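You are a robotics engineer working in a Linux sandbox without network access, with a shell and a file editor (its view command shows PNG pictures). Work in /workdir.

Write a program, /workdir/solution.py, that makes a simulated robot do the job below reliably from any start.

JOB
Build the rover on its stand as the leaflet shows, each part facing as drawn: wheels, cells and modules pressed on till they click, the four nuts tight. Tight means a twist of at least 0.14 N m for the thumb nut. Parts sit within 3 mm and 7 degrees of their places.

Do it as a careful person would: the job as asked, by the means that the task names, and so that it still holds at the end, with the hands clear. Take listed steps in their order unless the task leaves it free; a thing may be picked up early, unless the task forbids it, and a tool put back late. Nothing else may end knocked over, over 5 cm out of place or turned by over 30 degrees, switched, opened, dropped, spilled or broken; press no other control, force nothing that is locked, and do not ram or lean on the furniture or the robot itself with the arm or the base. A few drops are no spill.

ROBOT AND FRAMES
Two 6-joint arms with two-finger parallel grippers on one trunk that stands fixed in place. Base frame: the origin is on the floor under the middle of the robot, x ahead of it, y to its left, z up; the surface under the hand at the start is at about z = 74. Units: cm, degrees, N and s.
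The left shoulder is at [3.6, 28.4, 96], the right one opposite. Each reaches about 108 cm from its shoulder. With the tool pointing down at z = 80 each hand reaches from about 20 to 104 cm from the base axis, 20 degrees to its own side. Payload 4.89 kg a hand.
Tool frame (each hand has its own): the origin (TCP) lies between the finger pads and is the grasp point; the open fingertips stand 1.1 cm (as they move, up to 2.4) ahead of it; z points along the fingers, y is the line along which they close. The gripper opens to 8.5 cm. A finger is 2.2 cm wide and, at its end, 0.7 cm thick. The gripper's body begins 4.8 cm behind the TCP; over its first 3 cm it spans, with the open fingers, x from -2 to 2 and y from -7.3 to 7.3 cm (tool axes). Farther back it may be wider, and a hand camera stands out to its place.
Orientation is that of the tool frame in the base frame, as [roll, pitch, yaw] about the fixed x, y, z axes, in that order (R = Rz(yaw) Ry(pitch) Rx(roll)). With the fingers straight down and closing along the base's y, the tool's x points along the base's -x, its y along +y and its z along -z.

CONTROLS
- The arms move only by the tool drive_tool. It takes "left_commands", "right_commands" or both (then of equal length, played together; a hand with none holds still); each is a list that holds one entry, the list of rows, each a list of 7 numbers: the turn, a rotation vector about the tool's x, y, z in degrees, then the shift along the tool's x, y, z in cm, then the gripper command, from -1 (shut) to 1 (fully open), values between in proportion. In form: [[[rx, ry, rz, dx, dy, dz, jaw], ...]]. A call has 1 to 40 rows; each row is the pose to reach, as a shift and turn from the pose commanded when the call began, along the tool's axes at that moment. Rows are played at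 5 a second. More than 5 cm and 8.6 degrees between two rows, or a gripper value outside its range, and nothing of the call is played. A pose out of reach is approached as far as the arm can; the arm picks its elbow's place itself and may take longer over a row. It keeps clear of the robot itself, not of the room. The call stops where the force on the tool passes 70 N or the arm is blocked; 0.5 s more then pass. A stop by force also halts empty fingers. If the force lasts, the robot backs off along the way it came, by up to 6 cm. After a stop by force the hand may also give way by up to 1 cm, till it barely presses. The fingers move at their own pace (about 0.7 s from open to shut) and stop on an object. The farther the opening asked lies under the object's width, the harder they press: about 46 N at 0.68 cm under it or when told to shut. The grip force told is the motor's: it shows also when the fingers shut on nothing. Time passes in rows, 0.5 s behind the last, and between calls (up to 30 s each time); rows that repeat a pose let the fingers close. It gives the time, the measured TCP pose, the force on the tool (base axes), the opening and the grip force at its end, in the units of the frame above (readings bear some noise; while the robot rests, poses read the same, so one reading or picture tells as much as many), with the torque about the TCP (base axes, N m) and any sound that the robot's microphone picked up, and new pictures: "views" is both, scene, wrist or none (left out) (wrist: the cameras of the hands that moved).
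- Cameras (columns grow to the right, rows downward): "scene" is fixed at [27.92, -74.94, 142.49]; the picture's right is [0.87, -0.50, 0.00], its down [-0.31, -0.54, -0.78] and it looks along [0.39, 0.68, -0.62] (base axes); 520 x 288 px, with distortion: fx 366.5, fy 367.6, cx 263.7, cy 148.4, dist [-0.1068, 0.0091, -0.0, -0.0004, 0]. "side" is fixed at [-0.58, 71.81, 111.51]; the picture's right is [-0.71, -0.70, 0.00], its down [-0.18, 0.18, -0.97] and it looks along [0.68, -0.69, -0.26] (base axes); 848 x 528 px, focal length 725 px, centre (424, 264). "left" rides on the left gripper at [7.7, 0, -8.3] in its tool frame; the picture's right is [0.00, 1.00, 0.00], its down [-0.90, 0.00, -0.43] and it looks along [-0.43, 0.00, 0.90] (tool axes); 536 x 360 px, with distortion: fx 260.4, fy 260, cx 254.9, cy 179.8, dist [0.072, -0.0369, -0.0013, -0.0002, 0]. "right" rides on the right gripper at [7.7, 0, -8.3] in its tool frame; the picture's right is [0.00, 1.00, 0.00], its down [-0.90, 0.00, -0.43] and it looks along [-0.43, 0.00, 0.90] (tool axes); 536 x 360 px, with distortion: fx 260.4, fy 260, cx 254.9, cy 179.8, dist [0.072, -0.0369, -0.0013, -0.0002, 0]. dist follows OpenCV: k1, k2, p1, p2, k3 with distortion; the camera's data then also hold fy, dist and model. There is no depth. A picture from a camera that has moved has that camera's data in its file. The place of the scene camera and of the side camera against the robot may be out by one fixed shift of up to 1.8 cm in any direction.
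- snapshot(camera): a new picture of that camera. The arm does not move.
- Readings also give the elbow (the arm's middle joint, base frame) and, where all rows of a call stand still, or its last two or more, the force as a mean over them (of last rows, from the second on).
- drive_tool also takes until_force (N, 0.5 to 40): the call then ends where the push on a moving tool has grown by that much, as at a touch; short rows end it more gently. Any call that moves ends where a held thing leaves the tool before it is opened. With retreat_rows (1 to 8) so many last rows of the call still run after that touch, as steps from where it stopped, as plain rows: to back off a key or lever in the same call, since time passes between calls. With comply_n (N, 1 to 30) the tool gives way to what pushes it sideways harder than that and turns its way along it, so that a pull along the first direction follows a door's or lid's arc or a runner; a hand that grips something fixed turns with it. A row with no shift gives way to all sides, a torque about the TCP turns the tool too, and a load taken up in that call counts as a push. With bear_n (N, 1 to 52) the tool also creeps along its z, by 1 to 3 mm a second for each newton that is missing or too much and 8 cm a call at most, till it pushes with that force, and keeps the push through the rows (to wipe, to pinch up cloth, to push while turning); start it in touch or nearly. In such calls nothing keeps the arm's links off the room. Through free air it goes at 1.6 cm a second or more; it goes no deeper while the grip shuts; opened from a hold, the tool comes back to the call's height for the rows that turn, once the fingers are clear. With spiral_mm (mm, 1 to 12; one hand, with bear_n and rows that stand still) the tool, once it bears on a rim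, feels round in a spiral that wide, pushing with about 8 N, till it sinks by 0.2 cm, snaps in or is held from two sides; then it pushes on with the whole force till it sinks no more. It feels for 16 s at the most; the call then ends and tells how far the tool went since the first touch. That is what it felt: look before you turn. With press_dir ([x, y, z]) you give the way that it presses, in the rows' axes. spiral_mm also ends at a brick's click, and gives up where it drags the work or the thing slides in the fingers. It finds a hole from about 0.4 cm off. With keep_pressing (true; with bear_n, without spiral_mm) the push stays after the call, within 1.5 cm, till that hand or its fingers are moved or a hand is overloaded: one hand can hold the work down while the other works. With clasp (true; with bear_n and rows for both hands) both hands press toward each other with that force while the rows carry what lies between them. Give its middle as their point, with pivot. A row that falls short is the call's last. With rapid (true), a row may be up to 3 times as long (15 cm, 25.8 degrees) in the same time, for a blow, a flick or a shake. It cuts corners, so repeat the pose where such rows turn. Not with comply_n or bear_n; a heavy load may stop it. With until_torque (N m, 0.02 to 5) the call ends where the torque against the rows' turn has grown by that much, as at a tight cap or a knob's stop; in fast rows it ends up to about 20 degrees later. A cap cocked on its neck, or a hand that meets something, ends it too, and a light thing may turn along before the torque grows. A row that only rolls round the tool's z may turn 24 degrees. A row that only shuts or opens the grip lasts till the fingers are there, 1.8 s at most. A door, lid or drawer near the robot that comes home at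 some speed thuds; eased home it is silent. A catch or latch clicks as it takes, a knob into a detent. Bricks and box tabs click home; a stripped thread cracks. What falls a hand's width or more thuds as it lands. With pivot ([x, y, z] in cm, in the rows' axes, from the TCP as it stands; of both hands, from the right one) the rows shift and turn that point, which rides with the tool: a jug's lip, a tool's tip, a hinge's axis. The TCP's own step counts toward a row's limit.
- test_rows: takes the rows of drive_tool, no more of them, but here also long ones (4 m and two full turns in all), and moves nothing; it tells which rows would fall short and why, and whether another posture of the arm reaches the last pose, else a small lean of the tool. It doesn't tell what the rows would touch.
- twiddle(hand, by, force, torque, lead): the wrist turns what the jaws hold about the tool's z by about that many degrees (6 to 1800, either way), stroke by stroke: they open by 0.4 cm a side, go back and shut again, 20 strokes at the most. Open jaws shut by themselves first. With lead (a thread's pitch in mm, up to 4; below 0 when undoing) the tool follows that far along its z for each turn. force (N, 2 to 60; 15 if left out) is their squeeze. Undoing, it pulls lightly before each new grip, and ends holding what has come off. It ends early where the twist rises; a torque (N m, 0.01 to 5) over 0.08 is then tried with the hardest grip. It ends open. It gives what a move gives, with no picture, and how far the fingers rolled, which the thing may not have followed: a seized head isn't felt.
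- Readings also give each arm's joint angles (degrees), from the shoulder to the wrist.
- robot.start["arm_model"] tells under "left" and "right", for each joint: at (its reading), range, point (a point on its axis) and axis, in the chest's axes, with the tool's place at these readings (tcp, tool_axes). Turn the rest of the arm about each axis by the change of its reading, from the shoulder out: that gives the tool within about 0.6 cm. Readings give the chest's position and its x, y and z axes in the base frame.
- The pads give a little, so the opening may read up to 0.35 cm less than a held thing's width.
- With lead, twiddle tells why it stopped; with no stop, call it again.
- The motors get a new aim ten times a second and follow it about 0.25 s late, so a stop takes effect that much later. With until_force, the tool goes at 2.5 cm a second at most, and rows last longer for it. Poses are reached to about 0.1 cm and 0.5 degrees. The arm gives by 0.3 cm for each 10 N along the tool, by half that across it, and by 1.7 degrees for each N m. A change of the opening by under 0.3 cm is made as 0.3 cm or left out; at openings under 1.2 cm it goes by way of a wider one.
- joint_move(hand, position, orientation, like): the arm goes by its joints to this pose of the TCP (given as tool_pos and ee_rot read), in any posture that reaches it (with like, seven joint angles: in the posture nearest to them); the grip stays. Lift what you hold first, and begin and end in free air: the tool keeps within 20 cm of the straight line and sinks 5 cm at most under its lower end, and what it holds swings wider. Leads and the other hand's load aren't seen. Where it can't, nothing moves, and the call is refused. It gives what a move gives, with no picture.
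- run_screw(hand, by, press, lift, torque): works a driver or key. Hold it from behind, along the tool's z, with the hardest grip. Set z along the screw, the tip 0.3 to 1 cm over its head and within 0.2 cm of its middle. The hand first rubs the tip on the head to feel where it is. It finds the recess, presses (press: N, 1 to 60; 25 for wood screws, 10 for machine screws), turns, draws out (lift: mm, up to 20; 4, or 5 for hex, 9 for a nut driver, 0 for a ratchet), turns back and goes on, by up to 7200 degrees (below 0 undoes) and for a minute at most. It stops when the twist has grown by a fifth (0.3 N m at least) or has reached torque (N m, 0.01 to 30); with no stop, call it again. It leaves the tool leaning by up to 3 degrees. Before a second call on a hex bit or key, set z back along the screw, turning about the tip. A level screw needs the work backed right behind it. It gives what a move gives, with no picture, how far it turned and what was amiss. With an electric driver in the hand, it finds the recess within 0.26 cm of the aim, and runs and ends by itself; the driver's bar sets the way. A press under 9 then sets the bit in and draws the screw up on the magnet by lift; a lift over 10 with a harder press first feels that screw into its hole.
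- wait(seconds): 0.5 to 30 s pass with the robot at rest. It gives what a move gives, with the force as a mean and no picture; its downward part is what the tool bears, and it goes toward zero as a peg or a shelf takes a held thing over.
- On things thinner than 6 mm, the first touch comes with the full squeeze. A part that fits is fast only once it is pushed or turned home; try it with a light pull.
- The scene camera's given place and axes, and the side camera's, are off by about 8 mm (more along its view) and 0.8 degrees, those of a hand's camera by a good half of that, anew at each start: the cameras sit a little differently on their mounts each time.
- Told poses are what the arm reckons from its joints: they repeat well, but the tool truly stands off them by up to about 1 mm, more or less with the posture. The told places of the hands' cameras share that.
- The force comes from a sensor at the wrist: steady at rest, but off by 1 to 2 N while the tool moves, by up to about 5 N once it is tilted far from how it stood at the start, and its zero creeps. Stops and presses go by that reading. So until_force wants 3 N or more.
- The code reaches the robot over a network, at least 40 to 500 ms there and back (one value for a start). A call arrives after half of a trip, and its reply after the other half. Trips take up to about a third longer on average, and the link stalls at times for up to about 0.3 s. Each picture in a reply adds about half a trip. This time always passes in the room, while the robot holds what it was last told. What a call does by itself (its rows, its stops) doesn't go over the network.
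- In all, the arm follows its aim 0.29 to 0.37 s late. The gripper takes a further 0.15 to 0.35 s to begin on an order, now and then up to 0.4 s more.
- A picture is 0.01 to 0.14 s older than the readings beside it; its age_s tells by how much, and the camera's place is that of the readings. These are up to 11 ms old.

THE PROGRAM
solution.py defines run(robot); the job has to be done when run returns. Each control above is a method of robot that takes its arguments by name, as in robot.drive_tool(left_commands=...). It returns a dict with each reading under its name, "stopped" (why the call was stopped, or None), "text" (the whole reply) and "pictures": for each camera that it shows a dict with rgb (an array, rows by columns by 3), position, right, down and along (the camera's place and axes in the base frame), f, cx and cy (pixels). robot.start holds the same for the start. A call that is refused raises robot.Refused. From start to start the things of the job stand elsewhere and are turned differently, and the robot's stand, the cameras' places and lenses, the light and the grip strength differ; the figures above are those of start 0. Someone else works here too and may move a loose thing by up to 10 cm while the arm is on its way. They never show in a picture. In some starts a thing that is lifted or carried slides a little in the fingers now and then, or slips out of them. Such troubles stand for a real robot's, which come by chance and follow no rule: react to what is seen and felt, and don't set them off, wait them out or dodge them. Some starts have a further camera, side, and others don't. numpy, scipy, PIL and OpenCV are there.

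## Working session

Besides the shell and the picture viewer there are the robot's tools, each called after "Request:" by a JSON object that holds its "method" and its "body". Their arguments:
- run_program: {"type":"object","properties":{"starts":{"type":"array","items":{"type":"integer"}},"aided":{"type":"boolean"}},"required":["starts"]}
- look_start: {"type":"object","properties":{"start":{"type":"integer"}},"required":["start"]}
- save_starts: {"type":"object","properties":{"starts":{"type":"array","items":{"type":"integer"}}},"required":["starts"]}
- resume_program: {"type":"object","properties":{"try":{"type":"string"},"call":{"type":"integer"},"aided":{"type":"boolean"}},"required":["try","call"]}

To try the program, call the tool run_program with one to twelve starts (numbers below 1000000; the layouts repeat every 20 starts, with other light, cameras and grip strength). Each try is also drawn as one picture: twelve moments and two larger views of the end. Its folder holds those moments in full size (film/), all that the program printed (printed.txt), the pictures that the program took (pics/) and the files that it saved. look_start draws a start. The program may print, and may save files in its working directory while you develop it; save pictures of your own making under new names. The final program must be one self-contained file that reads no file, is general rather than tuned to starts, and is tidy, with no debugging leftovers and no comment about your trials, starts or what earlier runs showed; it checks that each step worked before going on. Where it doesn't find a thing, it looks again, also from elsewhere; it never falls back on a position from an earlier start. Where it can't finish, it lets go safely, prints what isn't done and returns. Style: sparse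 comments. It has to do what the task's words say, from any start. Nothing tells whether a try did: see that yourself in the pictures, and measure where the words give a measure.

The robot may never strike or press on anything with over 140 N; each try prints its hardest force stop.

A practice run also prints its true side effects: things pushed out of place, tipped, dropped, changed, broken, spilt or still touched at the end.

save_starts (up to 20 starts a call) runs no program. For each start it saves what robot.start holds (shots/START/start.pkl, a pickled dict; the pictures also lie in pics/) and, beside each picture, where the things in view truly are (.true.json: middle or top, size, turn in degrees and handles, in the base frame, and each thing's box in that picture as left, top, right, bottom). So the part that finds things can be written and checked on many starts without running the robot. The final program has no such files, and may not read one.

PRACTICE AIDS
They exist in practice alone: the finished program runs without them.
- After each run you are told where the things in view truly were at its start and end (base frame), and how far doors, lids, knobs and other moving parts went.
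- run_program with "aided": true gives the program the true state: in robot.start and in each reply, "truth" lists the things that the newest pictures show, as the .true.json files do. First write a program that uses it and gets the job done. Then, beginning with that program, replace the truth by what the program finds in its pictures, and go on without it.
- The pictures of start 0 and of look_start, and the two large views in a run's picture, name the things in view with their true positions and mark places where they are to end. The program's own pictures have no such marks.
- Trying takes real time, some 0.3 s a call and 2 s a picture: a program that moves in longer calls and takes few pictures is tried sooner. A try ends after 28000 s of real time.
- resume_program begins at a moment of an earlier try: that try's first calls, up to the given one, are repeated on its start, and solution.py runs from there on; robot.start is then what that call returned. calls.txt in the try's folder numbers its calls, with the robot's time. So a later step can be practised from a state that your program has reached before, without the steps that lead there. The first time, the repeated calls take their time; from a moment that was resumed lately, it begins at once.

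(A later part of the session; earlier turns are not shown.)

```bash
cd /workdir; rm -rf /tmp/src_020; cp -r src /tmp/src_020; ls runs/020_start8/ | grep -v "^v\|^state"; ls runs/020_start8/film; grep -h CHECK runs/020_start*/log.txt | grep -E "board|driver|sonar|radio|deck" | cut -d' ' -f3- | sed 's/  */ /g' | sort | cut -c1-110
```

```text
calls.txt
film
film.png
log.txt
pics
printed.txt
solution.py
00_0s.png
01_37s.png
02_111s.png
03_161s.png
04_260s.png
05_366s.png
06_571s.png
07_784s.png
08_1064s.png
09_1265s.png
10_1649s.png
11_1902s.png
CHECK board d[ 0.009 -0.023 0.085] r[ 0.37 -0.35 0.03] [0.09 0.51] 0.52 True
CHECK board d[-0. 0.036 0.048] r[-0.33 -0.17 0.34] [0.06 0.5 ] 0.49 True
CHECK board d[-0.002 -0.02 0.035] r[ 0.28 -0.31 -0.11] [0.04 0.43] 0.53 True
CHECK board d[-0.006 0.039 0.057] r[ 0.15 -0.42 -0.2 ] [0.07 0.49] 0.57 True
CHECK board d[-0.008 0.043 0. ] r[ 0.28 0.11 -0.07] [0.04 0.31] 0.48 True
CHECK board d[-0.02 -0.031 0.054] r[-0.25 -0.31 0.11] [0.07 0.41] 0.56 True
CHECK board d[0.008 0.02 0.037] r[ 0.4 -0.51 -0.2 ] [0.04 0.68] 0.48 True
CHECK deck d[ 0.022 -0.006 -0.032] r[-0.11 0.01 -0.28] [0.04 0.3 ] 0.54 True
CHECK deck d[ 0.062 -0.037 -0.045] r[-0.1 0.02 -0.23] [0.09 0.25] 0.49 True
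CHECK deck d[ 0.083 -0.027 0.008] r[-0.15 0.04 0.15] [0.09 0.22] 0.57 True
CHECK deck d[ 0.09 -0.036 0.002] r[0.12 0.13 0.07] [0.1 0.19] 0.41 True
CHECK deck d[-0.034 0.089 0.016] r[ 0.01 -0.02 -0.01] [0.1 0.02] 0.43 True
CHECK deck d[-0.038 -0.011 -0.044] r[ 0. 0.02 -0.07] [0.06 0.08] 0.5 True
CHECK deck d[-0.067 0.066 -0.049] r[ 0.15 -0.23 -0.16] [0.11 0.32] 0.43 True
CHECK deck d[0.048 0.042 0.005] r[0.04 0.13 0.01] [0.06 0.13] 0.45 True
CHECK driver d[ 0.036 -0.025 0.168] r[ 0.1 -0.53 0.27] [0.17 0.6 ] 0.51 True
CHECK driver d[-0.039 0.033 0.05 ] r[-0.38 1.6 0.86] [0.07 1.86] 0.36 True
CHECK driver d[0.002 0.054 0.126] r[0.47 1.73 0.21] [0.14 1.8 ] 0.46 True
CHECK driver d[0.026 0.011 0.149] r[ 1.19 -1.46 0.23] [0.15 1.9 ] 0.54 True
CHECK driver d[0.027 0.105 0.003] r[1.3 4.32 0.56] [0.11 4.55] 0.38 True
CHECK driver d[0.089 0.034 0.158] r[ 1.81 -1.95 0.38] [0.18 2.69] 0.44 True
CHECK radio d[ 0.006 -0.003 -0.04 ] r[ 0.24 0.07 -0.12] [0.04 0.28] 0.44 True
CHECK radio d[-0.003 0.024 -0.009] r[ 0.39 -0.51 0.28] [0.03 0.7 ] 0.41 True
CHECK radio d[-0.011 0.011 -0.001] r[ 0.53 -0.78 -0.01] [0.02 0.95] 0.48 True
CHECK radio d[-0.012 0.004 -0.066] r[ 0.3 -1.24 0.09] [0.07 1.28] 0.45 True
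CHECK radio d[-0.012 0.033 -0.071] r[ 0.53 -0.3 0.93] [0.08 1.11] 0.56 True
CHECK radio d[-0.034 0. 0.135] r[ 0.67 -0.61 0.78] [0.14 1.19] 0.41 True
CHECK sonar d[ 0.004 -0.013 -0.017] r[-0.45 0.17 -0.37] [0.02 0.61] 0.34 True
CHECK sonar d[-0.022 0.054 -0.121] r[ 0.91 2.02 -0.09] [0.13 2.22] 0.35 True
CHECK sonar d[-0.043 0.029 0.08 ] r[0.2 3.45 0.16] [0.1 3.46] 0.28 True
CHECK sonar d[-0.058 0.02 -0.177] r[-0. -0.05 0.22] [0.19 0.23] 0.36 True
CHECK sonar d[-0.067 0.039 -0.07 ] r[0.44 1.31 0.69] [0.1 1.55] 0.35 True
CHECK sonar d[-0.071 0.044 0.028] r[-0.02 1. 0.04] [0.09 1. ] 0.29 True
```

View /workdir/runs/020_start8/film.png

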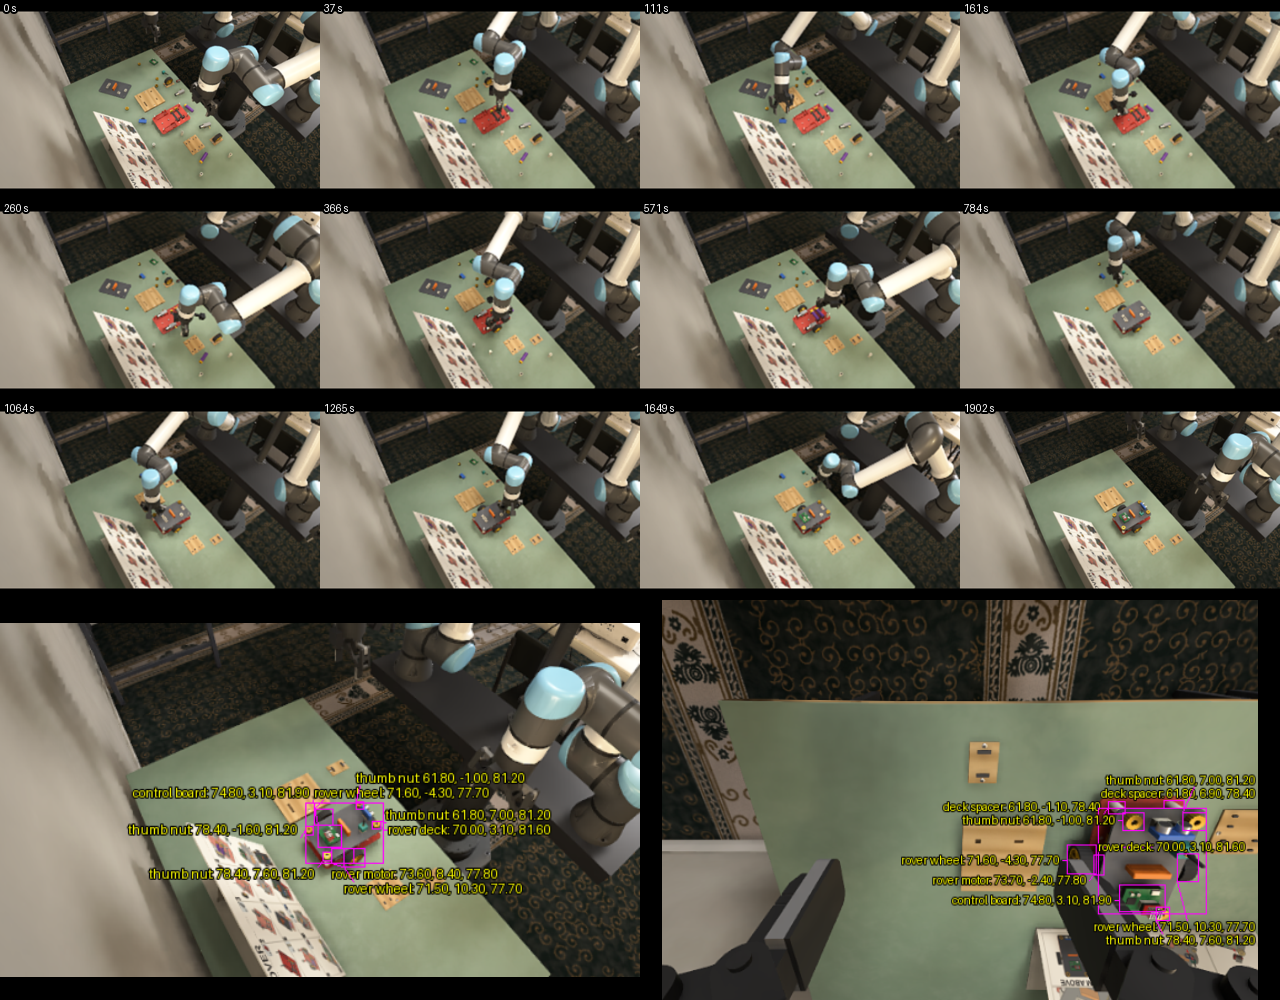

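```bash
cd /workdir; wc -l src/*.py; ls; ls -d */ | head -50
```

```text
   233 src/a_geometry.py
    24 src/b_colours.py
   190 src/c_models.py
   172 src/d_vision.py
   209 src/e_search.py
   261 src/f_world.py
   173 src/g_arm.py
   247 src/h_plan.py
   174 src/i_moves.py
   337 src/j_build.py
  2020 total
dev
pics
runs
shots
solution.py
src
start0
dev/
pics/
runs/
shots/
src/
start0/
```

```bash
cd /workdir; cat src/j_build.py
```

```text
# ---------------------------------------------------------------- building

TWIST = 0.2
THREAD = 0.58
OFFSETS = 0.14 * np.array([(0, 0), (1, 0), (-1, 0), (0, 1), (0, -1), (2, 0), (-2, 0), (1, 1), (-1, -1), (1, -1), (-1, 1)])
SWEEPS = ((((0, 8), (-12, 14), (-12, 38), (10, 38), (10, 18)), 0), (((0, 0), (-10, 25), (8, 25), (0, 45)), 60))


class Hold:
    """A part in a hand; its pose is in the tool's frame."""

    def __init__(self, bench, hand, part, width):
        self.bench, self.hand, self.kind, self.width = bench, hand, part.kind, width
        self.origin, self.grasp = Place(part.kind, part.pose), hand.pose
        axis, _, middle, _ = min(self.kind.grips, key=lambda grip: abs(grip[1] - width))
        held = inverse(hand.pose) @ part.pose
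        same = max(self.kind.same, key=lambda same: abs((held @ same)[1, :3] @ axis))
        closing = (held @ same)[:3, :3] @ axis
        squared = swing(closing, Y * np.sign(closing[1])) @ moved(held, (0, 0, 0))
        squared = moved(squared, apply(held @ same, middle) * (1, 0, 1) - apply(squared @ same, middle))
        view = hand.look()
        self.first, self.support = self.measure(view, squared)
        self.pose = self.start = self.measure(view, squared, (0.3, 1, 0.3), (0.05, 0.02, 0.03), 0.015)[0]

    def measure(self, view, pose, degrees=(0.3, 4, 0.3), cm=(0.2, 0.02, 0.2), sizing=0.0):
        belief = stiffness(degrees, cm, view.tool[:3, :3])
        found, support = fit(self.kind.shape, view.tool @ pose, [view], self.bench.scenery(), belief, ROUGH[2:] + FINE, sizing=sizing)
        return inverse(view.tool) @ found, support

    def review(self, view):
        """Follows the part if it has slid in the fingers."""
        found, support = self.measure(view, self.first)
        before, after = (apply(pose, self.kind.middle) for pose in (self.first, found))
        aside = np.linalg.norm(np.cross(after - before, unit(before - CAMERA[:3, 3])))
        log('review', dtw(self.first, found), 'aside %.3f' % aside, round(support, 2), round(self.support, 2))
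        if aside > (0.15 if self.kind.name == 'wheel' else 0.08) or gap(self.first, found)[1] > 3:
            self.pose = found @ inverse(self.first) @ self.start

    @property
    def skin(self):
        return apply(self.pose, self.kind.skin)


class Builder(Worker):
    def __init__(self, robot):
        super().__init__(robot)
        self.hold, self.done, self.doubted = None, [], []
        self.lost, self.given_up = None, 0

    def build(self):
        self.settle_in()
        for stage in STAGES:
            self.complete(stage)

    def complete(self, stage):
        """Puts in the parts of one stage of the leaflet, with new grips and new tries as needed."""
        setbacks = 0
        for _ in range(90):
            steps = [step for step in stage if step not in self.done]
            if not steps:
                return
            try:
                self.advance(steps)
            except Setback as setback:
                print(f'{stage[0].kind.name}: {setback}')
                log('SETBACK', setback)
                self.let_go()
                setbacks += 4 if 'in sight' in str(setback) else 1
                if setbacks > 8 + 2 * len(stage):
                    break
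        raise Setback(f'the {stage[0].kind.name} could not be put in')

    def look_for_missing(self):
        """Looks where a part was lost, then all over the table, till all are accounted for."""
        bench, lost, self.lost = self.bench, self.lost, None
        if lost is not None and bench.missing():
            bench.update(self.look_round(lost))
        for places, heading in SWEEPS:
            if bench.missing():
                bench.update(self.sweep(places, heading))
        log('LOOKED; missing', [k.name for k in KINDS.values() if bench.wanted(k)])

    def advance(self, steps):
        """One look or one carry toward doing one of the steps."""
        bench = self.bench
        if bench.missing() > self.given_up or not any(part.kind is steps[0].kind for part in bench.loose):
            self.look_for_missing()
        self.given_up = bench.missing()
        for other in hemmed_in(bench, self.hands):
            part, hop = plan(bench, [other], None, self.hands)
            log('hemmed in', other.kind.name, show(other.pose), part)
            if part:
                self.carry(part, hop)
                return
        step, parts = self.choose(steps)
        seat = step.seat(bench)
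        part, hop = plan(bench, parts, seat, self.hands)
        if part is None:
            bench.loose.remove(parts[0])
            self.lost = parts[0].middle
            raise Setback('no grip is free')
        if self.carry(part, hop) and hop.target.place is seat:
            self.confirm(hop.hand, step)

    def choose(self, steps):
        """The handiest step, and the loose parts that would do for it, the handiest first."""
        bench, kind = self.bench, steps[0].kind
        parts = [part for part in bench.loose if part.kind is kind]
        if not parts:
            raise Setback('none is in sight')
        if len(steps) == 1:
            return steps[0], parts
        sources = [Stop(Place(kind, part.pose), Room(bench, [part]), self.hands) for part in parts]
        targets = [Stop(step.seat(bench), Room(bench, parts), self.hands) for step in steps]
        efforts = np.array([[min(best_hop(source, target).cost, 9) + 0.005 * gap(part.pose, target.place.pose)[0] - 0.5 * bool(part.views)
                             for part, source in zip(parts, sources)] for target in targets])
        best = efforts.min(1).argmin()
        return steps[best], [parts[i] for i in efforts[best].argsort()]

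    def carry(self, part, hop):
        """Takes the part along the hop, if that hand has had a close look at it; else it looks, and returns False."""
        place = hop.target.place
        log('plan', part.kind.name, show(part.pose), hop.hand.name, round(hop.cost, 2), show(hop.start), '->', show(hop.end), 'seat' if place.host else 'layover')
        if hop.hand not in part.views:
            self.inspect(hop.hand, part, lean_and_heading(hop.start)[1])
            return False
        self.pick(part, hop)
        if not (place.host and np.all(np.less(place.misfit(part.pose), (place.depth + 0.1, 12)))):
            hop.hand.go(shift(3 * way_out(hop.start)) @ hop.hand.aim, step=0.75)
            self.bring(place, hop.end)
        try:
            self.put(place, hop.end)
        except Setback:
            # A part that only has to lie there may have slipped into its place.
            if place.fastening or not place.host or hop.hand.opening > hop.width / 2:
                raise
            self.let_go()
        return True

    def inspect(self, hand, part, heading):
        """Decides anew from close pictures how the part lies."""
        bench = self.bench
        views = self.close_look(hand, part, heading)
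        bench.loose.remove(part)
        known = list(bench.loose)
        bench.update(views, [part])
        for found in bench.loose:
            distance = np.linalg.norm(found.middle - part.middle)
            if found not in known and found.kind is part.kind and distance < 2.5:
                if found.kind.name == 'wheel':
                    views = self.find_hub(hand, found, views)
                bench.level(found, views)
                found.pose, found.views = found.kind.squared(found.pose), {**(part.views if distance < 0.5 else {}), hand: views}
                log('inspected', found.kind.name, dtw(part.pose, found.pose), show(found.pose), np.round(found.rate, 2))
                return
        self.lost = part.middle
        raise Setback(f'the {part.kind.name} is not where it was')

    def pick(self, part, hop):
        bench, hand, up = self.bench, hop.hand, way_out(hop.start)
        play = next((play for play in (1.4, 1.0, 0.7) if hop.source.room.clearance(hop.start, hop.width + play, hop.width) > 0.15), PLAY)
        views, planned = part.views[hand], part.pose
        for other in bench.loose:
            other.views = {}
        bench.failed.append(hop.start)
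        self.travel(hand, shift(4.5 * up) @ hop.start, jaw=hop.width + play)
        view = hand.look()
        if not bench.shows(part, [view]):
            bench.failed.pop()
            bench.update([view])
            self.lost = part.middle
            raise Setback(f'the {part.kind.name} is not where it was')
        bench.level(part, views + [view])
        log('regrasp fit', dtw(planned, part.pose))
        grasp = part.pose @ inverse(planned) @ hop.start
        if hand.go(shift(2.5 * up) @ grasp, grasp, step=0.5, until_force=5) and gap(hand.pose, grasp)[0] > 0.5:
            raise Setback('the fingers met something')
        log('at grasp', dtw(grasp, hand.pose))
        if abs(hand.grip(0) - hop.width + 0.1) > 0.35:
            raise Setback('the grip missed')
        bench.failed.pop()
        bench.loose.remove(part)
        self.hold = Hold(bench, hand, part, hop.width)
        log('hold', show(self.hold.pose), 'pre', dtw(inverse(hand.pose) @ part.pose, self.hold.pose), 'free', dtw(self.hold.pose, self.hold.first), round(self.hold.support, 2))

    def bring(self, place, planned):
        """Takes what is held to just outside the place."""
        hold = self.hold
        end = place.nearest(planned @ hold.pose) @ inverse(hold.pose)
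        self.travel(hold.hand, shift(place.out * (place.depth + HOVER)) @ end, load=hold.skin)

    def put(self, place, planned):
        """Sets what is held in the place, trying a little aside if it won't go in, and lets go."""
        hold, hand = self.hold, self.hold.hand
        goal = place.nearest(planned @ hold.pose)
        across = unit(np.cross(place.out, goal[:3, 3] - apply(planned, CAMERA[:3, 3])))
        for offset in OFFSETS @ (np.cross(across, place.out), across):
            view, hand.tare = hand.look(), hand.read('force')
            hold.review(view)
            if place.host:
                move = self.bench.realign(place.host, [view], [hold.kind.shape.at(view.tool @ hold.pose)])
                goal, planned = move @ goal, move @ planned
            end = shift(offset) @ goal @ inverse(hold.pose)
            if self.enter(hand, place, end):
                break
            log('MISS', offset)
            hand.go(shift(place.out * (place.depth + HOVER)) @ end, step=0.4)
        else:
            self.bench.failed.append(planned)
            raise Setback('it does not go in')
        if place.fastening == 'thread':
            self.screw(hand, shift(offset) @ planned)
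        else:
            hand.ease(place.out)
        if not place.host:
            self.bench.loose.append(Part(hold.kind, hand.pose @ hold.pose))
        self.hold = None
        hand.grip(hold.width + (1.4 if place.fastening == 'thread' else PLAY))
        hand.go(shift(4.5 * way_out(hand.aim)) @ hand.aim, step=0.75)

    @staticmethod
    def enter(hand, place, end):
        """One try to push the part home, or a nut onto its thread; returns whether it got there."""
        out, clicks, hand.clicked = place.out, place.fastening == 'click', False

        def short():
            log('    left %.2f F %.1f' % ((hand.pose - end)[:3, 3] @ out, hand.force @ out), dtw(end, hand.pose), hand.clicked)
            return (hand.pose - end)[:3, 3] @ out

        if short() > place.depth + 0.4:
            hand.go(shift(out * (place.depth + 0.3)) @ end, step=0.3)
            hand.push(shift(out * max(place.depth - 0.3, -0.1)) @ end)
            if not place.depth:
                return True
            if not clicks and short() > 0.2 and hand.force @ out > 4:
                return False
        if place.fastening == 'thread':
            hand.push(shift(out * min(short(), THREAD - 0.15)) @ end)
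            return True
        if place.depth > 1 and hand.force @ out < 4:
            hand.push(shift(out * 0.4) @ end, step=0.25, until_force=8)
        for _ in range(16):
            left, force = short(), hand.force @ out
            if hand.clicked if clicks else left < 0.12:
                return True
            if force > (50 if left < place.catch else 11):
                break
            hand.push(shift(-out * (0.5 if left < place.catch else np.clip(left + 0.05, 0.2, 0.45) if force < 4 else 0.25)) @ hand.aim)
        return not clicks and short() < 0.2

    def screw(self, hand, end):
        """Runs the nut down till it is tight."""
        level, width = moved(end, (*end[:2, 3], hand.pose[2, 3])), self.hold.width
        if np.any(np.greater(gap(hand.pose, level), (0.12, 2))) or hand.pose[2, 3] > end[2, 3] + THREAD + 0.15:
            hand.grip(width + 0.8)
            hand.go(shift(0, 0, THREAD) @ end, step=0.3)
        self.hold = None
        for _ in range(5):
            stopped = hand.call('twiddle', hand=hand.name, by=1500, force=20, torque=TWIST, lead=1.0) or ''
            hand.forget_aim()
            hand.jaw = max(hand.opening, width + 0.8)
            log('twiddle', dtw(end, hand.pose))
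            if 'torque asked' in stopped:
                return
            if 'nothing' in stopped:
                break
        self.lost = end[:3, 3]
        raise Setback('it does not get tight')

    def confirm(self, hand, step):
        """Checks in close pictures that the part sits in its place."""
        bench, seat = self.bench, step.seat(self.bench)
        part = Part(seat.kind, seat.pose)
        bench.built.append(part)
        try:
            views = self.close_look(hand, part, lean_and_heading(hand.aim)[1])
        finally:
            bench.built.remove(part)
        bench.realign(bench.built[0], views, [part.shape])
        seat = step.seat(bench)
        part.pose, support = fit(part.kind.shape, seat.pose, views, bench.scenery(), stiffness(5, 0.3), ROUGH[1:] + FINE, sizing=0.01)
        log('CHECK', seat.kind.name, dtw(seat.pose, part.pose), np.round(seat.misfit(part.pose), 2), round(support, 2), bench.shows(part, views))
        if support < (0.2 if bench.shows(part, views) else 0.3):
            bench.update(views)
            self.lost = seat.middle
            raise Setback('it is not in its place')
        if np.any(np.greater(seat.misfit(part.pose), (0.45, 10) if seat.fastening or step in self.doubted else (0.25, 6))):
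            self.doubted.append(step)
            part.stays_free = True
            bench.loose.append(part)
            raise Setback('it does not sit right')
        part.pose = seat.pose
        if any(later.host is part.kind for later in ORDER):
            part.pose = fit(part.kind.shape, seat.pose, views, bench.scenery(), stiffness((0.1, 0.1, 1), (0.1, 0.1, 0.03)), sizing=0.005)[0]
        bench.built.append(part)
        bench.ground = bench.survey_ground()
        self.done.append(step)

    def let_go(self):
        """Puts back what is still held, and takes the hands out of the work."""
        hold = self.hold
        if hold:
            self.lost = hold.hand.pose[:3, 3]
        if hold and hold.hand.opening > hold.width / 2:
            with contextlib.suppress(Setback):
                self.bring(hold.origin, hold.grasp)
                self.put(hold.origin, hold.grasp)
        if self.hold and hold.hand.opening > hold.width / 2:
            with contextlib.suppress(Setback):
                hold.hand.go(moved(hold.hand.aim, (*hold.hand.aim[:2, 3], TABLE)), step=0.4, until_force=4)
        self.hold = None
        for hand in self.hands:
            with contextlib.suppress(Setback):
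                if hand.jaw == 0:
                    hand.grip(hand.opening + 1)
                if hand.pose[2, 3] < TABLE + 13:
                    hand.go(shift(4.5 * way_out(hand.aim)) @ hand.aim, step=0.75)

    def withdraw(self):
        self.let_go()
        for hand in self.hands if self.bench else ():
            with contextlib.suppress(Setback):
                self.move(hand, hand.park)
                self.move(hand, moved(DOWN, (50, 26 * hand.side, 108)))


def run(robot):
    builder = Builder(robot)
    try:
        builder.build()
        print('The rover is built.')
    except Setback as setback:
        print(f'Stopped: {setback}. Not in place:', ', '.join(step.kind.name for step in ORDER if step not in builder.done))
    finally:
        builder.withdraw()
```

```bash
cd /workdir; cat src/h_plan.py src/i_moves.py
```

```text
# ---------------------------------------------------------------- planning

TRAYS_SKIN = TRAYS.skin(0.4)
TRAYS_SKIN = TRAYS_SKIN[TRAYS_SKIN[:, 2] > 0.1]
HAND_SKIN = HAND_BODY.skin(2.5)
PLAY = 0.45
HOVER = 1.0
REGRIP = 1.5


def near_box(points, low, high):
    for k in (2, 0, 1):
        points = points[(points[:, k] > low[k]) & (points[:, k] < high[k])]
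    return points


@functools.cache
def fingers(opening, closed):
    shape = finger_shape(opening, closed)
    return shape, shape.points(np.arange(len(shape)).repeat(8), np.tile(list(itertools.product((-1, 1), repeat=3)), (len(shape), 1)))


class Room:
    """Points on everything that the hands keep clear of."""

    def __init__(self, bench, without=()):
        parts = [part for part in bench.built + bench.loose if part not in without]
        self.leaflet, self.wall, self.failed = bench.leaflet, bench.rim[1][0], bench.failed
        self.points = np.vstack([apply(bench.stand, TRAYS_SKIN), bench.leaflet_skin, *(part.skin for part in parts)])

    def tree(self):
        return cKDTree(self.points)

    def clearance(self, tool, opening, closed=None):
        """How much room the fingers have; the hand's body has to have half a centimetre more."""
        shape, corners = fingers(round(opening, 2), closed)
        local = apply(inverse(tool), self.points)
        body = apply(tool, HAND_SKIN)
        gaps = [apply(tool, corners)[:, 2].min() - TABLE, body[:, 2].min() - TABLE - 0.5, self.wall - body[:, 0].max(), 2.0]
        for solid, points, extra in ((shape, near_box(local, (-3.5, -9.5, -8), (3.5, 9.5, 4.2)), 0),
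                                     (HAND_BODY, near_box(local, (-8.5, -10, -33), (13, 10, -2.3)), 0.5)):
            if len(points):
                gaps.append(solid.distance(points).min() - extra)
        return min(gaps)

    def admits(self, hand, tool):
        """Whether the arm reaches the pose, or each of many, with its links clear."""
        slack, roll, links = hand.posture(tool)
        leaflet = self.leaflet.distance(links.reshape(-1, 3)).reshape(links.shape[:-1])
        clear = (links[..., 2] > TABLE + 11) & (links[..., 0] < self.wall - 4) & (leaflet > 7)
        return (slack > 0) & (np.abs(roll) < 162) & clear.all(0)

    def room_for(self, points):
        return min(self.tree.query(points, distance_upper_bound=5)[0].min(), 5)


@functools.cache
def grasps(kind):
    """Tool poses in the part's frame, with the width gripped and a cost for how little the pads cover."""
    found = []
    for axis, width, middle, half in kind.grips:
        face = np.array(middle) + np.array(list(itertools.product(spaced(7, 1), repeat=3))) * half
        across = Z if axis is not Z else X
        for sign, degrees in itertools.product((1, -1), range(0, 360, 15)):
            ahead = apply(spin(axis, degrees), -across)
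            turn = np.c_[np.cross(sign * axis, ahead), sign * axis, ahead]
            extent = np.abs(ahead) @ half
            for depth, aside in itertools.product(np.arange(extent + 0.3, min(0.1, 0.7 - extent), -0.2 - extent / 10), kind.asides):
                tool = frame(turn, middle + turn @ (aside, 0, depth - fingertip(width)))
                x, _, z = apply(inverse(tool), face).T
                cover = np.mean((np.abs(x) < 1.15) & (z < fingertip(width) - 0.15))
                own = apply(inverse(tool), kind.skin)
                if cover > 0.3 and fingers(width + 0.2, None)[0].distance(own).min() > 0 and own[:, 2].min() > -4.2:
                    found.append((tool, width, 2 * (1 - cover) ** 2 + 0.3 * abs(aside) + 0.1 * abs(depth - extent)))
    return [np.array(column) for column in zip(*found)]


def way_out(tool):
    """Upward, but along the pads."""
    return unit(Z - tool[2, 1] * tool[:3, 1])


class Stop:
    """A place where a part lies or is to lie, with a cost for each hand, turn of the part and grasp.

    A cost is a lower bound until the grasp's clearance has been checked.
    """

    def __init__(self, place, room, hands):
        self.place, self.kind, self.room, self.hands = place, place.kind, room, hands
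        poses, self.widths, _ = grasps(self.kind)
        self.tools = place.pose @ np.array(self.kind.same)[:, None] @ poses
        tilt = np.degrees(np.arccos(np.clip(-self.tools[..., 2, 2], -1, 1)))
        sideways = np.degrees(np.arcsin(np.abs(self.tools[..., 2, 1]).clip(0, 1)))
        usable = (tilt < place.most_tilt) & (sideways < 33)
        for width in np.unique(self.widths):
            chosen = usable & (self.widths == width)
            corners = np.vstack([fingers(round(width + PLAY, 2), width)[1], HAND_SKIN[::3]])
            usable[chosen] = (self.tools[chosen][:, 2, :3] @ corners.T).min(1) + self.tools[chosen][:, 2, 3] > TABLE + 0.08
        tools, leaning = self.tools[usable], (tilt / 100 + (tilt / 60) ** 2 + sideways / 25)[usable]
        for failed in room.failed:
            leaning += np.maximum(0, 1.5 - np.linalg.norm((tools - failed) * (2, 2, 2, 0.3), axis=(1, 2)))
        self.costs = np.full((len(hands), *usable.shape), np.inf)
        for costs, hand in zip(self.costs, hands):
            slack, roll, _ = hand.posture(tools)
            reached = room.admits(hand, tools) & hand.reaches(shift(0, 0, 9) @ tools)
            costs[usable] = np.where(reached, leaning + (roll / 200) ** 2 + np.maximum(0, 1 - slack / 6), np.inf)
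        self.bounds, self.checked = self.costs.min(1), np.zeros(usable.shape, bool)

    def gap(self, tool, width, room):
        """The least clearance on the way in and out, beyond what is needed."""
        ways = [way_out(tool) * rise for rise in (0, 1.5, 4)] + [self.place.out * (self.place.depth + HOVER)] * (self.place.depth > 0)
        least = 2.0
        for way in ways:
            if least > 0:
                least = min(least, room.clearance(shift(way) @ tool, width + PLAY, width) - self.place.least_gap)
        return least

    def check(self, hand, grasp):
        """The tool's pose for the grasp if its cost stands; else None, with the cost brought up to date."""
        same = self.costs[hand, :, grasp].argmin()
        if self.checked[same, grasp]:
            return self.tools[same, grasp]
        gap = self.gap(self.tools[same, grasp], self.widths[grasp], self.room)
        self.costs[:, same, grasp] += 4 * max(0, 0.27 - gap) if gap > 0 else np.inf
        self.checked[same, grasp] = True
        self.bounds[:, grasp] = self.costs[:, :, grasp].min(1)
        if self.checked.sum() > 1200:
            self.costs[:, ~self.checked] = np.inf
            self.bounds = self.costs.min(1)
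        return None


class Hop:
    """One carry of a part: from stop to stop, with the hand, the tool's poses at both ends and the width gripped."""

    def __init__(self, cost=np.inf, source=None, target=None, hand=None, start=None, end=None, width=None):
        self.cost, self.source, self.target, self.hand, self.start, self.end, self.width = cost, source, target, hand, start, end, width


def best_hop(source, target):
    while True:
        bounds = grasps(source.kind)[2] + source.bounds + target.bounds
        hand, grasp = np.unravel_index(bounds.argmin(), bounds.shape)
        if bounds[hand, grasp] == np.inf:
            return Hop()
        end = target.check(hand, grasp)
        start = None if end is None else source.check(hand, grasp)
        if start is not None:
            return Hop(bounds[hand, grasp], source, target, source.hands[hand], start, end, source.widths[grasp])


def best_chain(stops, ends):
    """The first hop of the cheapest chain from the first stop to one of the ends (indices)."""
    own, fees = np.tile(grasps(stops[0].kind)[2], 2), np.array([REGRIP + stop.place.cost for stop in stops])
    bounds, costs = np.array([stop.bounds.ravel() for stop in stops]), np.zeros((len(stops), len(stops)))
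    chain, best, least = range(len(stops)), Hop(), np.inf
    for _ in range(150 if len(ends) else 0):
        bounds[chain] = [stops[i].bounds.ravel() for i in chain]
        for i in chain:
            costs[i] = costs[:, i] = (own + bounds[i] + bounds).min(1)
        totals, before = dijkstra(costs + fees, indices=0, return_predecessors=True)
        chain = [ends[totals[ends].argmin()]]
        if totals[chain[0]] >= least - 0.3:
            break
        while chain[0]:
            chain.insert(0, before[chain[0]])
        hops = [best_hop(stops[a], stops[b]) for a, b in zip(chain, chain[1:])]
        total = sum(hop.cost for hop in hops) + fees[chain[1:]].sum()
        if total < least:
            best, least = hops[0], total
    return best


def free_spots(bench, part, room):
    """A few open places on the table, each with a cost."""
    grid = apply(bench.stand, list(itertools.product(np.arange(-17, 15, 1.5), np.arange(-44, 45, 1.5), [0])))
    wheels = [step.seat(bench).skin for step in ORDER if step.kind.name == 'wheel']
    space = cKDTree(np.vstack([room.points, *wheels])[::3, :2]).query(grid[:, :2])[0]
    space = np.minimum(space, np.minimum(grid[:, :2] - bench.rim[0], bench.rim[1] - grid[:, :2]).min(1)) - part.kind.radius
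    costs = np.where(space > 1.2, 0.15 * np.maximum(0, 6 - space) + 0.01 * np.linalg.norm(grid - part.middle, axis=1), np.inf)
    spots = []
    while len(spots) < 4 and costs.min() < np.inf:
        spots.append((grid[costs.argmin()], costs.min()))
        costs[np.linalg.norm(grid - spots[-1][0], axis=1) < 18] = np.inf
    return spots


def layovers(bench, part, room, hands):
    """Stops where the part can be set down for a new grip: on the table, or in its slot of the holder."""
    kind, places = part.kind, []
    for (spot, cost), rest, yaw in itertools.product(free_spots(bench, part, room), kind.steady, range(0, 360, 45)):
        pose = spin(Z, yaw) @ rest
        if not any(gap(place.pose, shift(spot))[0] < 8 and kind.turn_between(pose, place.pose) < 10 for place in places):
            pose = bench.ground.settle(kind, moved(pose, spot - apply(pose, kind.middle))[None])[0]
            places.append(Place(kind, pose, cost=cost))
    for (rank, spot), yaw in itertools.product(enumerate(SLOTS.get(kind.name, [])), (0, 180)):
        slot = Place(kind, bench.stand @ placed(*spot, HOLDER_TOP, spin(Z, yaw)), PLUG, cost=0.3 + 0.5 * rank)
        if not slot.blockers(bench, part):
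            places.append(slot)
    return [Stop(place, room, hands) for place in places if gap(place.pose, part.pose)[0] > 1 or kind.turn_between(place.pose, part.pose) > 30]


def route(bench, part, seat, hands, without=()):
    """The first hop of the best way for the part to its seat, or out of the way if there is no seat."""
    room = Room(bench, [part, *without])
    source = Stop(Place(part.kind, part.pose), room, hands)
    if seat is None:
        stops = [source] + layovers(bench, part, room, hands)
        return best_chain(stops, [i for i, stop in enumerate(stops) if gap(stop.place.pose, part.pose)[0] > 6])
    target = Stop(seat, room, hands)
    hop = best_hop(source, target)
    if hop.cost < 3.6 or best_hop(source, source).cost + best_hop(target, target).cost == np.inf:
        return hop
    return best_chain([source, target] + layovers(bench, part, room, hands), [1])


def hemmed_in(bench, hands):
    """The loose parts that the fingers could hardly get at once the rover has grown beside them."""
    for part in bench.loose:
        if not part.stays_free and np.linalg.norm((part.middle - bench.stand[:3, 3])[:2]) < 21:
            stop = Stop(Place(part.kind, part.pose), Room(bench.outlook(part.kind)), hands)
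            if best_hop(stop, stop).cost > 3.5:
                yield part
        part.stays_free = True


def plan(bench, parts, seat, hands, patience=2):
    """The next hop toward getting one of the parts into the seat; it may be one that clears the way."""
    blockers = [other for other in seat.blockers(bench) if other not in parts[:1] or len(parts) > 1] if seat else []
    if any(other in parts for other in blockers):
        parts = [next(other for other in blockers if other in parts)]
        blockers.remove(parts[0])
    for part in parts if not blockers else ():
        hop = route(bench, part, seat, hands)
        if hop.cost < np.inf:
            return part, hop
    for part in parts if not blockers else ():
        hop = route(bench, part, seat, hands, bench.loose)
        for other in bench.loose if hop.cost < np.inf else ():
            alone = Room(bench, [rest for rest in bench.loose if rest is not other])
            if other is not part and min(hop.source.gap(hop.start, hop.width, alone), hop.target.gap(hop.end, hop.width, alone)) <= 0:
                blockers.append(other)
    return plan(bench, blockers, None, hands, patience - 1) if blockers and patience else (None, Hop())


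# ---------------------------------------------------------------- looking and moving about

PLATE = CHASSIS[(CHASSIS.material == MATERIALS.index('red')) & (CHASSIS.centre[:, 2] < FLOOR)]
TURNS = (0, 80, -80, 40, -40, 120, -120, 160, -160)


def spot_chassis(view):
    """The stand's rough pose from the largest red patch, or None."""
    red = (LIKELIHOOD[:, MATERIALS.index('red')] > np.maximum(LIKELIHOOD_BEST - 0.1, 0))[colour_bins(view)]
    count, labels, stats, _ = cv2.connectedComponentsWithStats(cv2.morphologyEx(red.astype(np.uint8), cv2.MORPH_CLOSE, np.ones((7, 7))))
    if count < 2 or stats[1:, 4].max() < 1500:
        return None
    rays, eye = view.rays(np.argwhere(labels == 1 + stats[1:, 4].argmax())[:, ::-1]), view.pose[:3, 3]
    spots = (eye + rays * (TABLE + FLOOR - eye[2]) / rays[:, 2:])[:, :2]
    middle, sides, turn = cv2.minAreaRect(spots.astype(np.float32))
    if not (10.5 < min(sides) < 15 and 17 < max(sides) < 23):
        return None
    return shift(*middle, TABLE) @ spin(Z, (turn + (0 if sides[0] > sides[1] else 90) + 90) % 180 - 90)


class Worker:
    """The two hands at the bench: looks, travels and parks."""

    def __init__(self, robot):
        self.hands = [Hand(robot, name) for name in HANDS]
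        self.bench = None

    def settle_in(self):
        """Finds the stand, corrects the cameras' mounts on it and maps the table."""
        for hand in self.hands:
            hand.go(hand.park, jaw=WIDE)
        stand = None
        for hand, x, y in ((self.hands[0], 50, 8), (self.hands[0], 45, 24), (self.hands[1], 50, -8), (self.hands[1], 45, -24)):
            if stand is None:
                self.park_other(hand)
                hand.go(moved(DOWN, (x, y, 108)))
                stand = spot_chassis(hand.look())
        if stand is None:
            raise Setback('the chassis is not in sight')
        views, belief = [], stiffness((0.1, 0.1, 5), (2, 2, 0.1))
        for hand in self.hands:
            self.park_other(hand)
            own = []
            for distance, heading, tilt in ((27, 0, 18), (26, 40, 25), (27, -40, 12), (26, -50, 35), (24, -90, 30)):
                pose = camera_aimed(apply(stand, (0, 0, 3)), distance, hand.side * heading, tilt)
                if hand.reaches(pose):
                    hand.go(pose)
                    own.append(hand.look())
            for x, y in ((-11, 16), (-11, 40)):
                pose = camera_aimed(apply(stand, (x, hand.side * y, 0)), 33, 0, 15)
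                if hand.reaches(pose):
                    hand.go(pose)
                    own.append(hand.look())
            rough = fit(PLATE, stand, own[:-2], [], belief, ROUGH, True)[0]
            hand.stand, support = fit(Shape.union([CHASSIS, TRAYS]), rough, own, [], belief, FINE, True, stand)
            if support < 0.3:
                raise Setback('the chassis does not look as in the leaflet')
            stand, views = hand.stand, views + own
        self.bench = Bench(twisted(stand, twist_between(stand, self.hands[0].stand) / 2), views)
        self.bench.update(views + self.sweep(((13, 18), (13, 42)), 0))

    def sweep(self, places, heading):
        """Pictures of the table at these places to both sides of the stand."""
        views = []
        for hand in sorted(self.hands, key=lambda hand: gap(hand.aim, hand.park)[0], reverse=True):
            room = Room(self.bench)
            for x, y in places:
                poses = (camera_aimed(apply(self.bench.stand, (x, hand.side * y, 0)), 33, hand.side * heading, tilt) for tilt in (15, 25, 35))
                pose = next((pose for pose in poses if room.admits(hand, pose) and room.clearance(pose, WIDE) > 1.5), None)
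                if pose is not None:
                    self.travel(hand, pose, jaw=WIDE)
                    views.append(hand.look())
        return views

    def look_round(self, point):
        """Pictures of the table round a point, from several sides."""
        room, views = Room(self.bench), []
        target = np.r_[point[:2], TABLE + 2]
        for hand in sorted(self.hands, key=lambda hand: -hand.side * point[1]):
            for heading in (0, 75, -75, 140, -140) if len(views) < 2 else ():
                poses = (camera_aimed(target, distance, heading, tilt) for distance in (26, 32) for tilt in (30, 15))
                pose = next((pose for pose in poses if room.admits(hand, pose) and room.clearance(pose, WIDE) > 1.5), None)
                if pose is not None and len(views) < 4:
                    self.travel(hand, pose, jaw=WIDE)
                    views.append(hand.look())
        return views

    def park_other(self, hand):
        for other in self.hands:
            if other is not hand and gap(other.aim, other.park)[0] > 1:
                if self.bench is None:
                    other.go(moved(other.aim, (*other.aim[:2, 3], other.park[2, 3])), other.park)
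                else:
                    self.move(other, other.park)

    def path(self, hand, end, opening=WIDE, load=None):
        """Poses that lead to the end by way of a height at which all is clear; load: points held, in the tool's frame."""
        room, start = Room(self.bench), hand.aim
        load = np.zeros((0, 3)) if load is None else load[::len(load) // 150 + 1]
        lowest = np.vstack([fingers(round(opening, 2), None)[1], HAND_SKIN, load])

        def clear(tool):
            return (apply(tool, lowest)[:, 2].min() > TABLE + 6.5 * margin and room.clearance(tool, opening) > margin
                    and (not len(load) or room.room_for(apply(tool, load)) > margin) and room.admits(hand, tool))

        def over(pose):
            lifted = (shift(0, 0, rise) @ pose for rise in np.arange(0, 14, 1.5))
            return next((pose for pose in lifted if clear(pose)), None)

        for margin in (1, 0.4):
            first, last = over(start), over(end)
            for pull, rise in itertools.product((0, 8, 16), (0, 2.5, 5, 8, 12, 17, 23)) if first is not None and last is not None else ():
                height = min(first[2, 3], last[2, 3]) + rise
                vias = [first, *(shift(-pull, 0, max(0, height - pose[2, 3])) @ pose for pose in (first, last)), last]
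                across = [pose for a, b in zip(vias, vias[1:]) if not np.allclose(a, b) for pose in hand.line(a, b)]
                if all(clear(pose) for pose in across):
                    return hand.line(start, first) + across + hand.line(last, end)
        raise Setback('there is no clear way')

    def move(self, hand, end, jaw=None, load=None):
        for _ in range(2):
            hand.follow(self.path(hand, end, max(hand.opening, jaw or 0), load), jaw=jaw)
            if gap(hand.pose, end)[0] < 0.8:
                return
        raise Setback(f'the {hand.name} hand falls short')

    def travel(self, hand, end, jaw=None, load=None):
        self.park_other(hand)
        self.move(hand, end, jaw, load)

    def viewpoint(self, hand, part, heading, tilts, least_share):
        """A tool pose for a close picture that shows at least that share of the part, or None."""
        room, scenery = Room(self.bench), Shape.union(self.bench.scenery(part))
        probes = part.skin[::len(part.kind.skin) // 30]
        for distance, tilt in itertools.product((17.5, 20, 23, 27), tilts):
            pose = camera_aimed(part.middle + 0.4 * Z, distance + max(0, part.kind.radius - 5), heading, tilt)
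            eye = apply(pose, CAMERA[:3, 3])
            if room.admits(hand, pose) and pose[2, 3] > TABLE + 8.2 and room.clearance(pose, WIDE) > 1.2:
                depth = np.minimum(part.shape.cast(eye, unit(probes - eye))[0], np.linalg.norm(probes - eye, axis=1))
                if np.mean(scenery.cast(eye, unit(probes - eye))[0] > depth) >= least_share:
                    return pose
        return None

    def close_look(self, hand, part, heading):
        """Close pictures of a part from two sides, the last about at the heading."""
        chosen, views = [], []
        for least_share, turn in itertools.product((0.75, 0.4, 0), TURNS):
            if len(chosen) < 2 and all(abs(wrap(turn - other)) > (65 if least_share else 30) for other, _ in chosen):
                pose = self.viewpoint(hand, part, heading + turn, (25, 15, 35), least_share)
                if pose is not None:
                    chosen.append((turn, pose))
        if not chosen:
            raise Setback(f'the {part.kind.name} is out of sight')
        for _, pose in sorted(chosen, key=lambda option: -abs(option[0])):
            self.travel(hand, pose, jaw=WIDE)
            views.append(hand.look())
        return views

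    def find_hub(self, hand, wheel, views):
        """Adds a slanting view of the wheel's face, and turns its pose round if the hub is on the other side."""
        axis, heading = wheel.pose[:3, 1], lean_and_heading(hand.aim)[1]
        for least_share, turn, tilt in itertools.product((0.75, 0.4), TURNS, (50, 40)):
            facing = unit(camera_aimed(0 * Z, 1, heading + turn, tilt)[:3, :3] @ CAMERA[:3, 2]) @ axis
            pose = self.viewpoint(hand, wheel, heading + turn, (tilt,), least_share) if 0.68 < abs(facing) < 0.87 else None
            if pose is not None:
                self.travel(hand, pose)
                view = hand.look()
                self.bench.sharpen(wheel, [*views, view])
                if bore_shows(wheel.pose, view) != (facing > 0):
                    wheel.pose = wheel.pose @ spin(Z, 180)
                return [*views, view]
        return views
```

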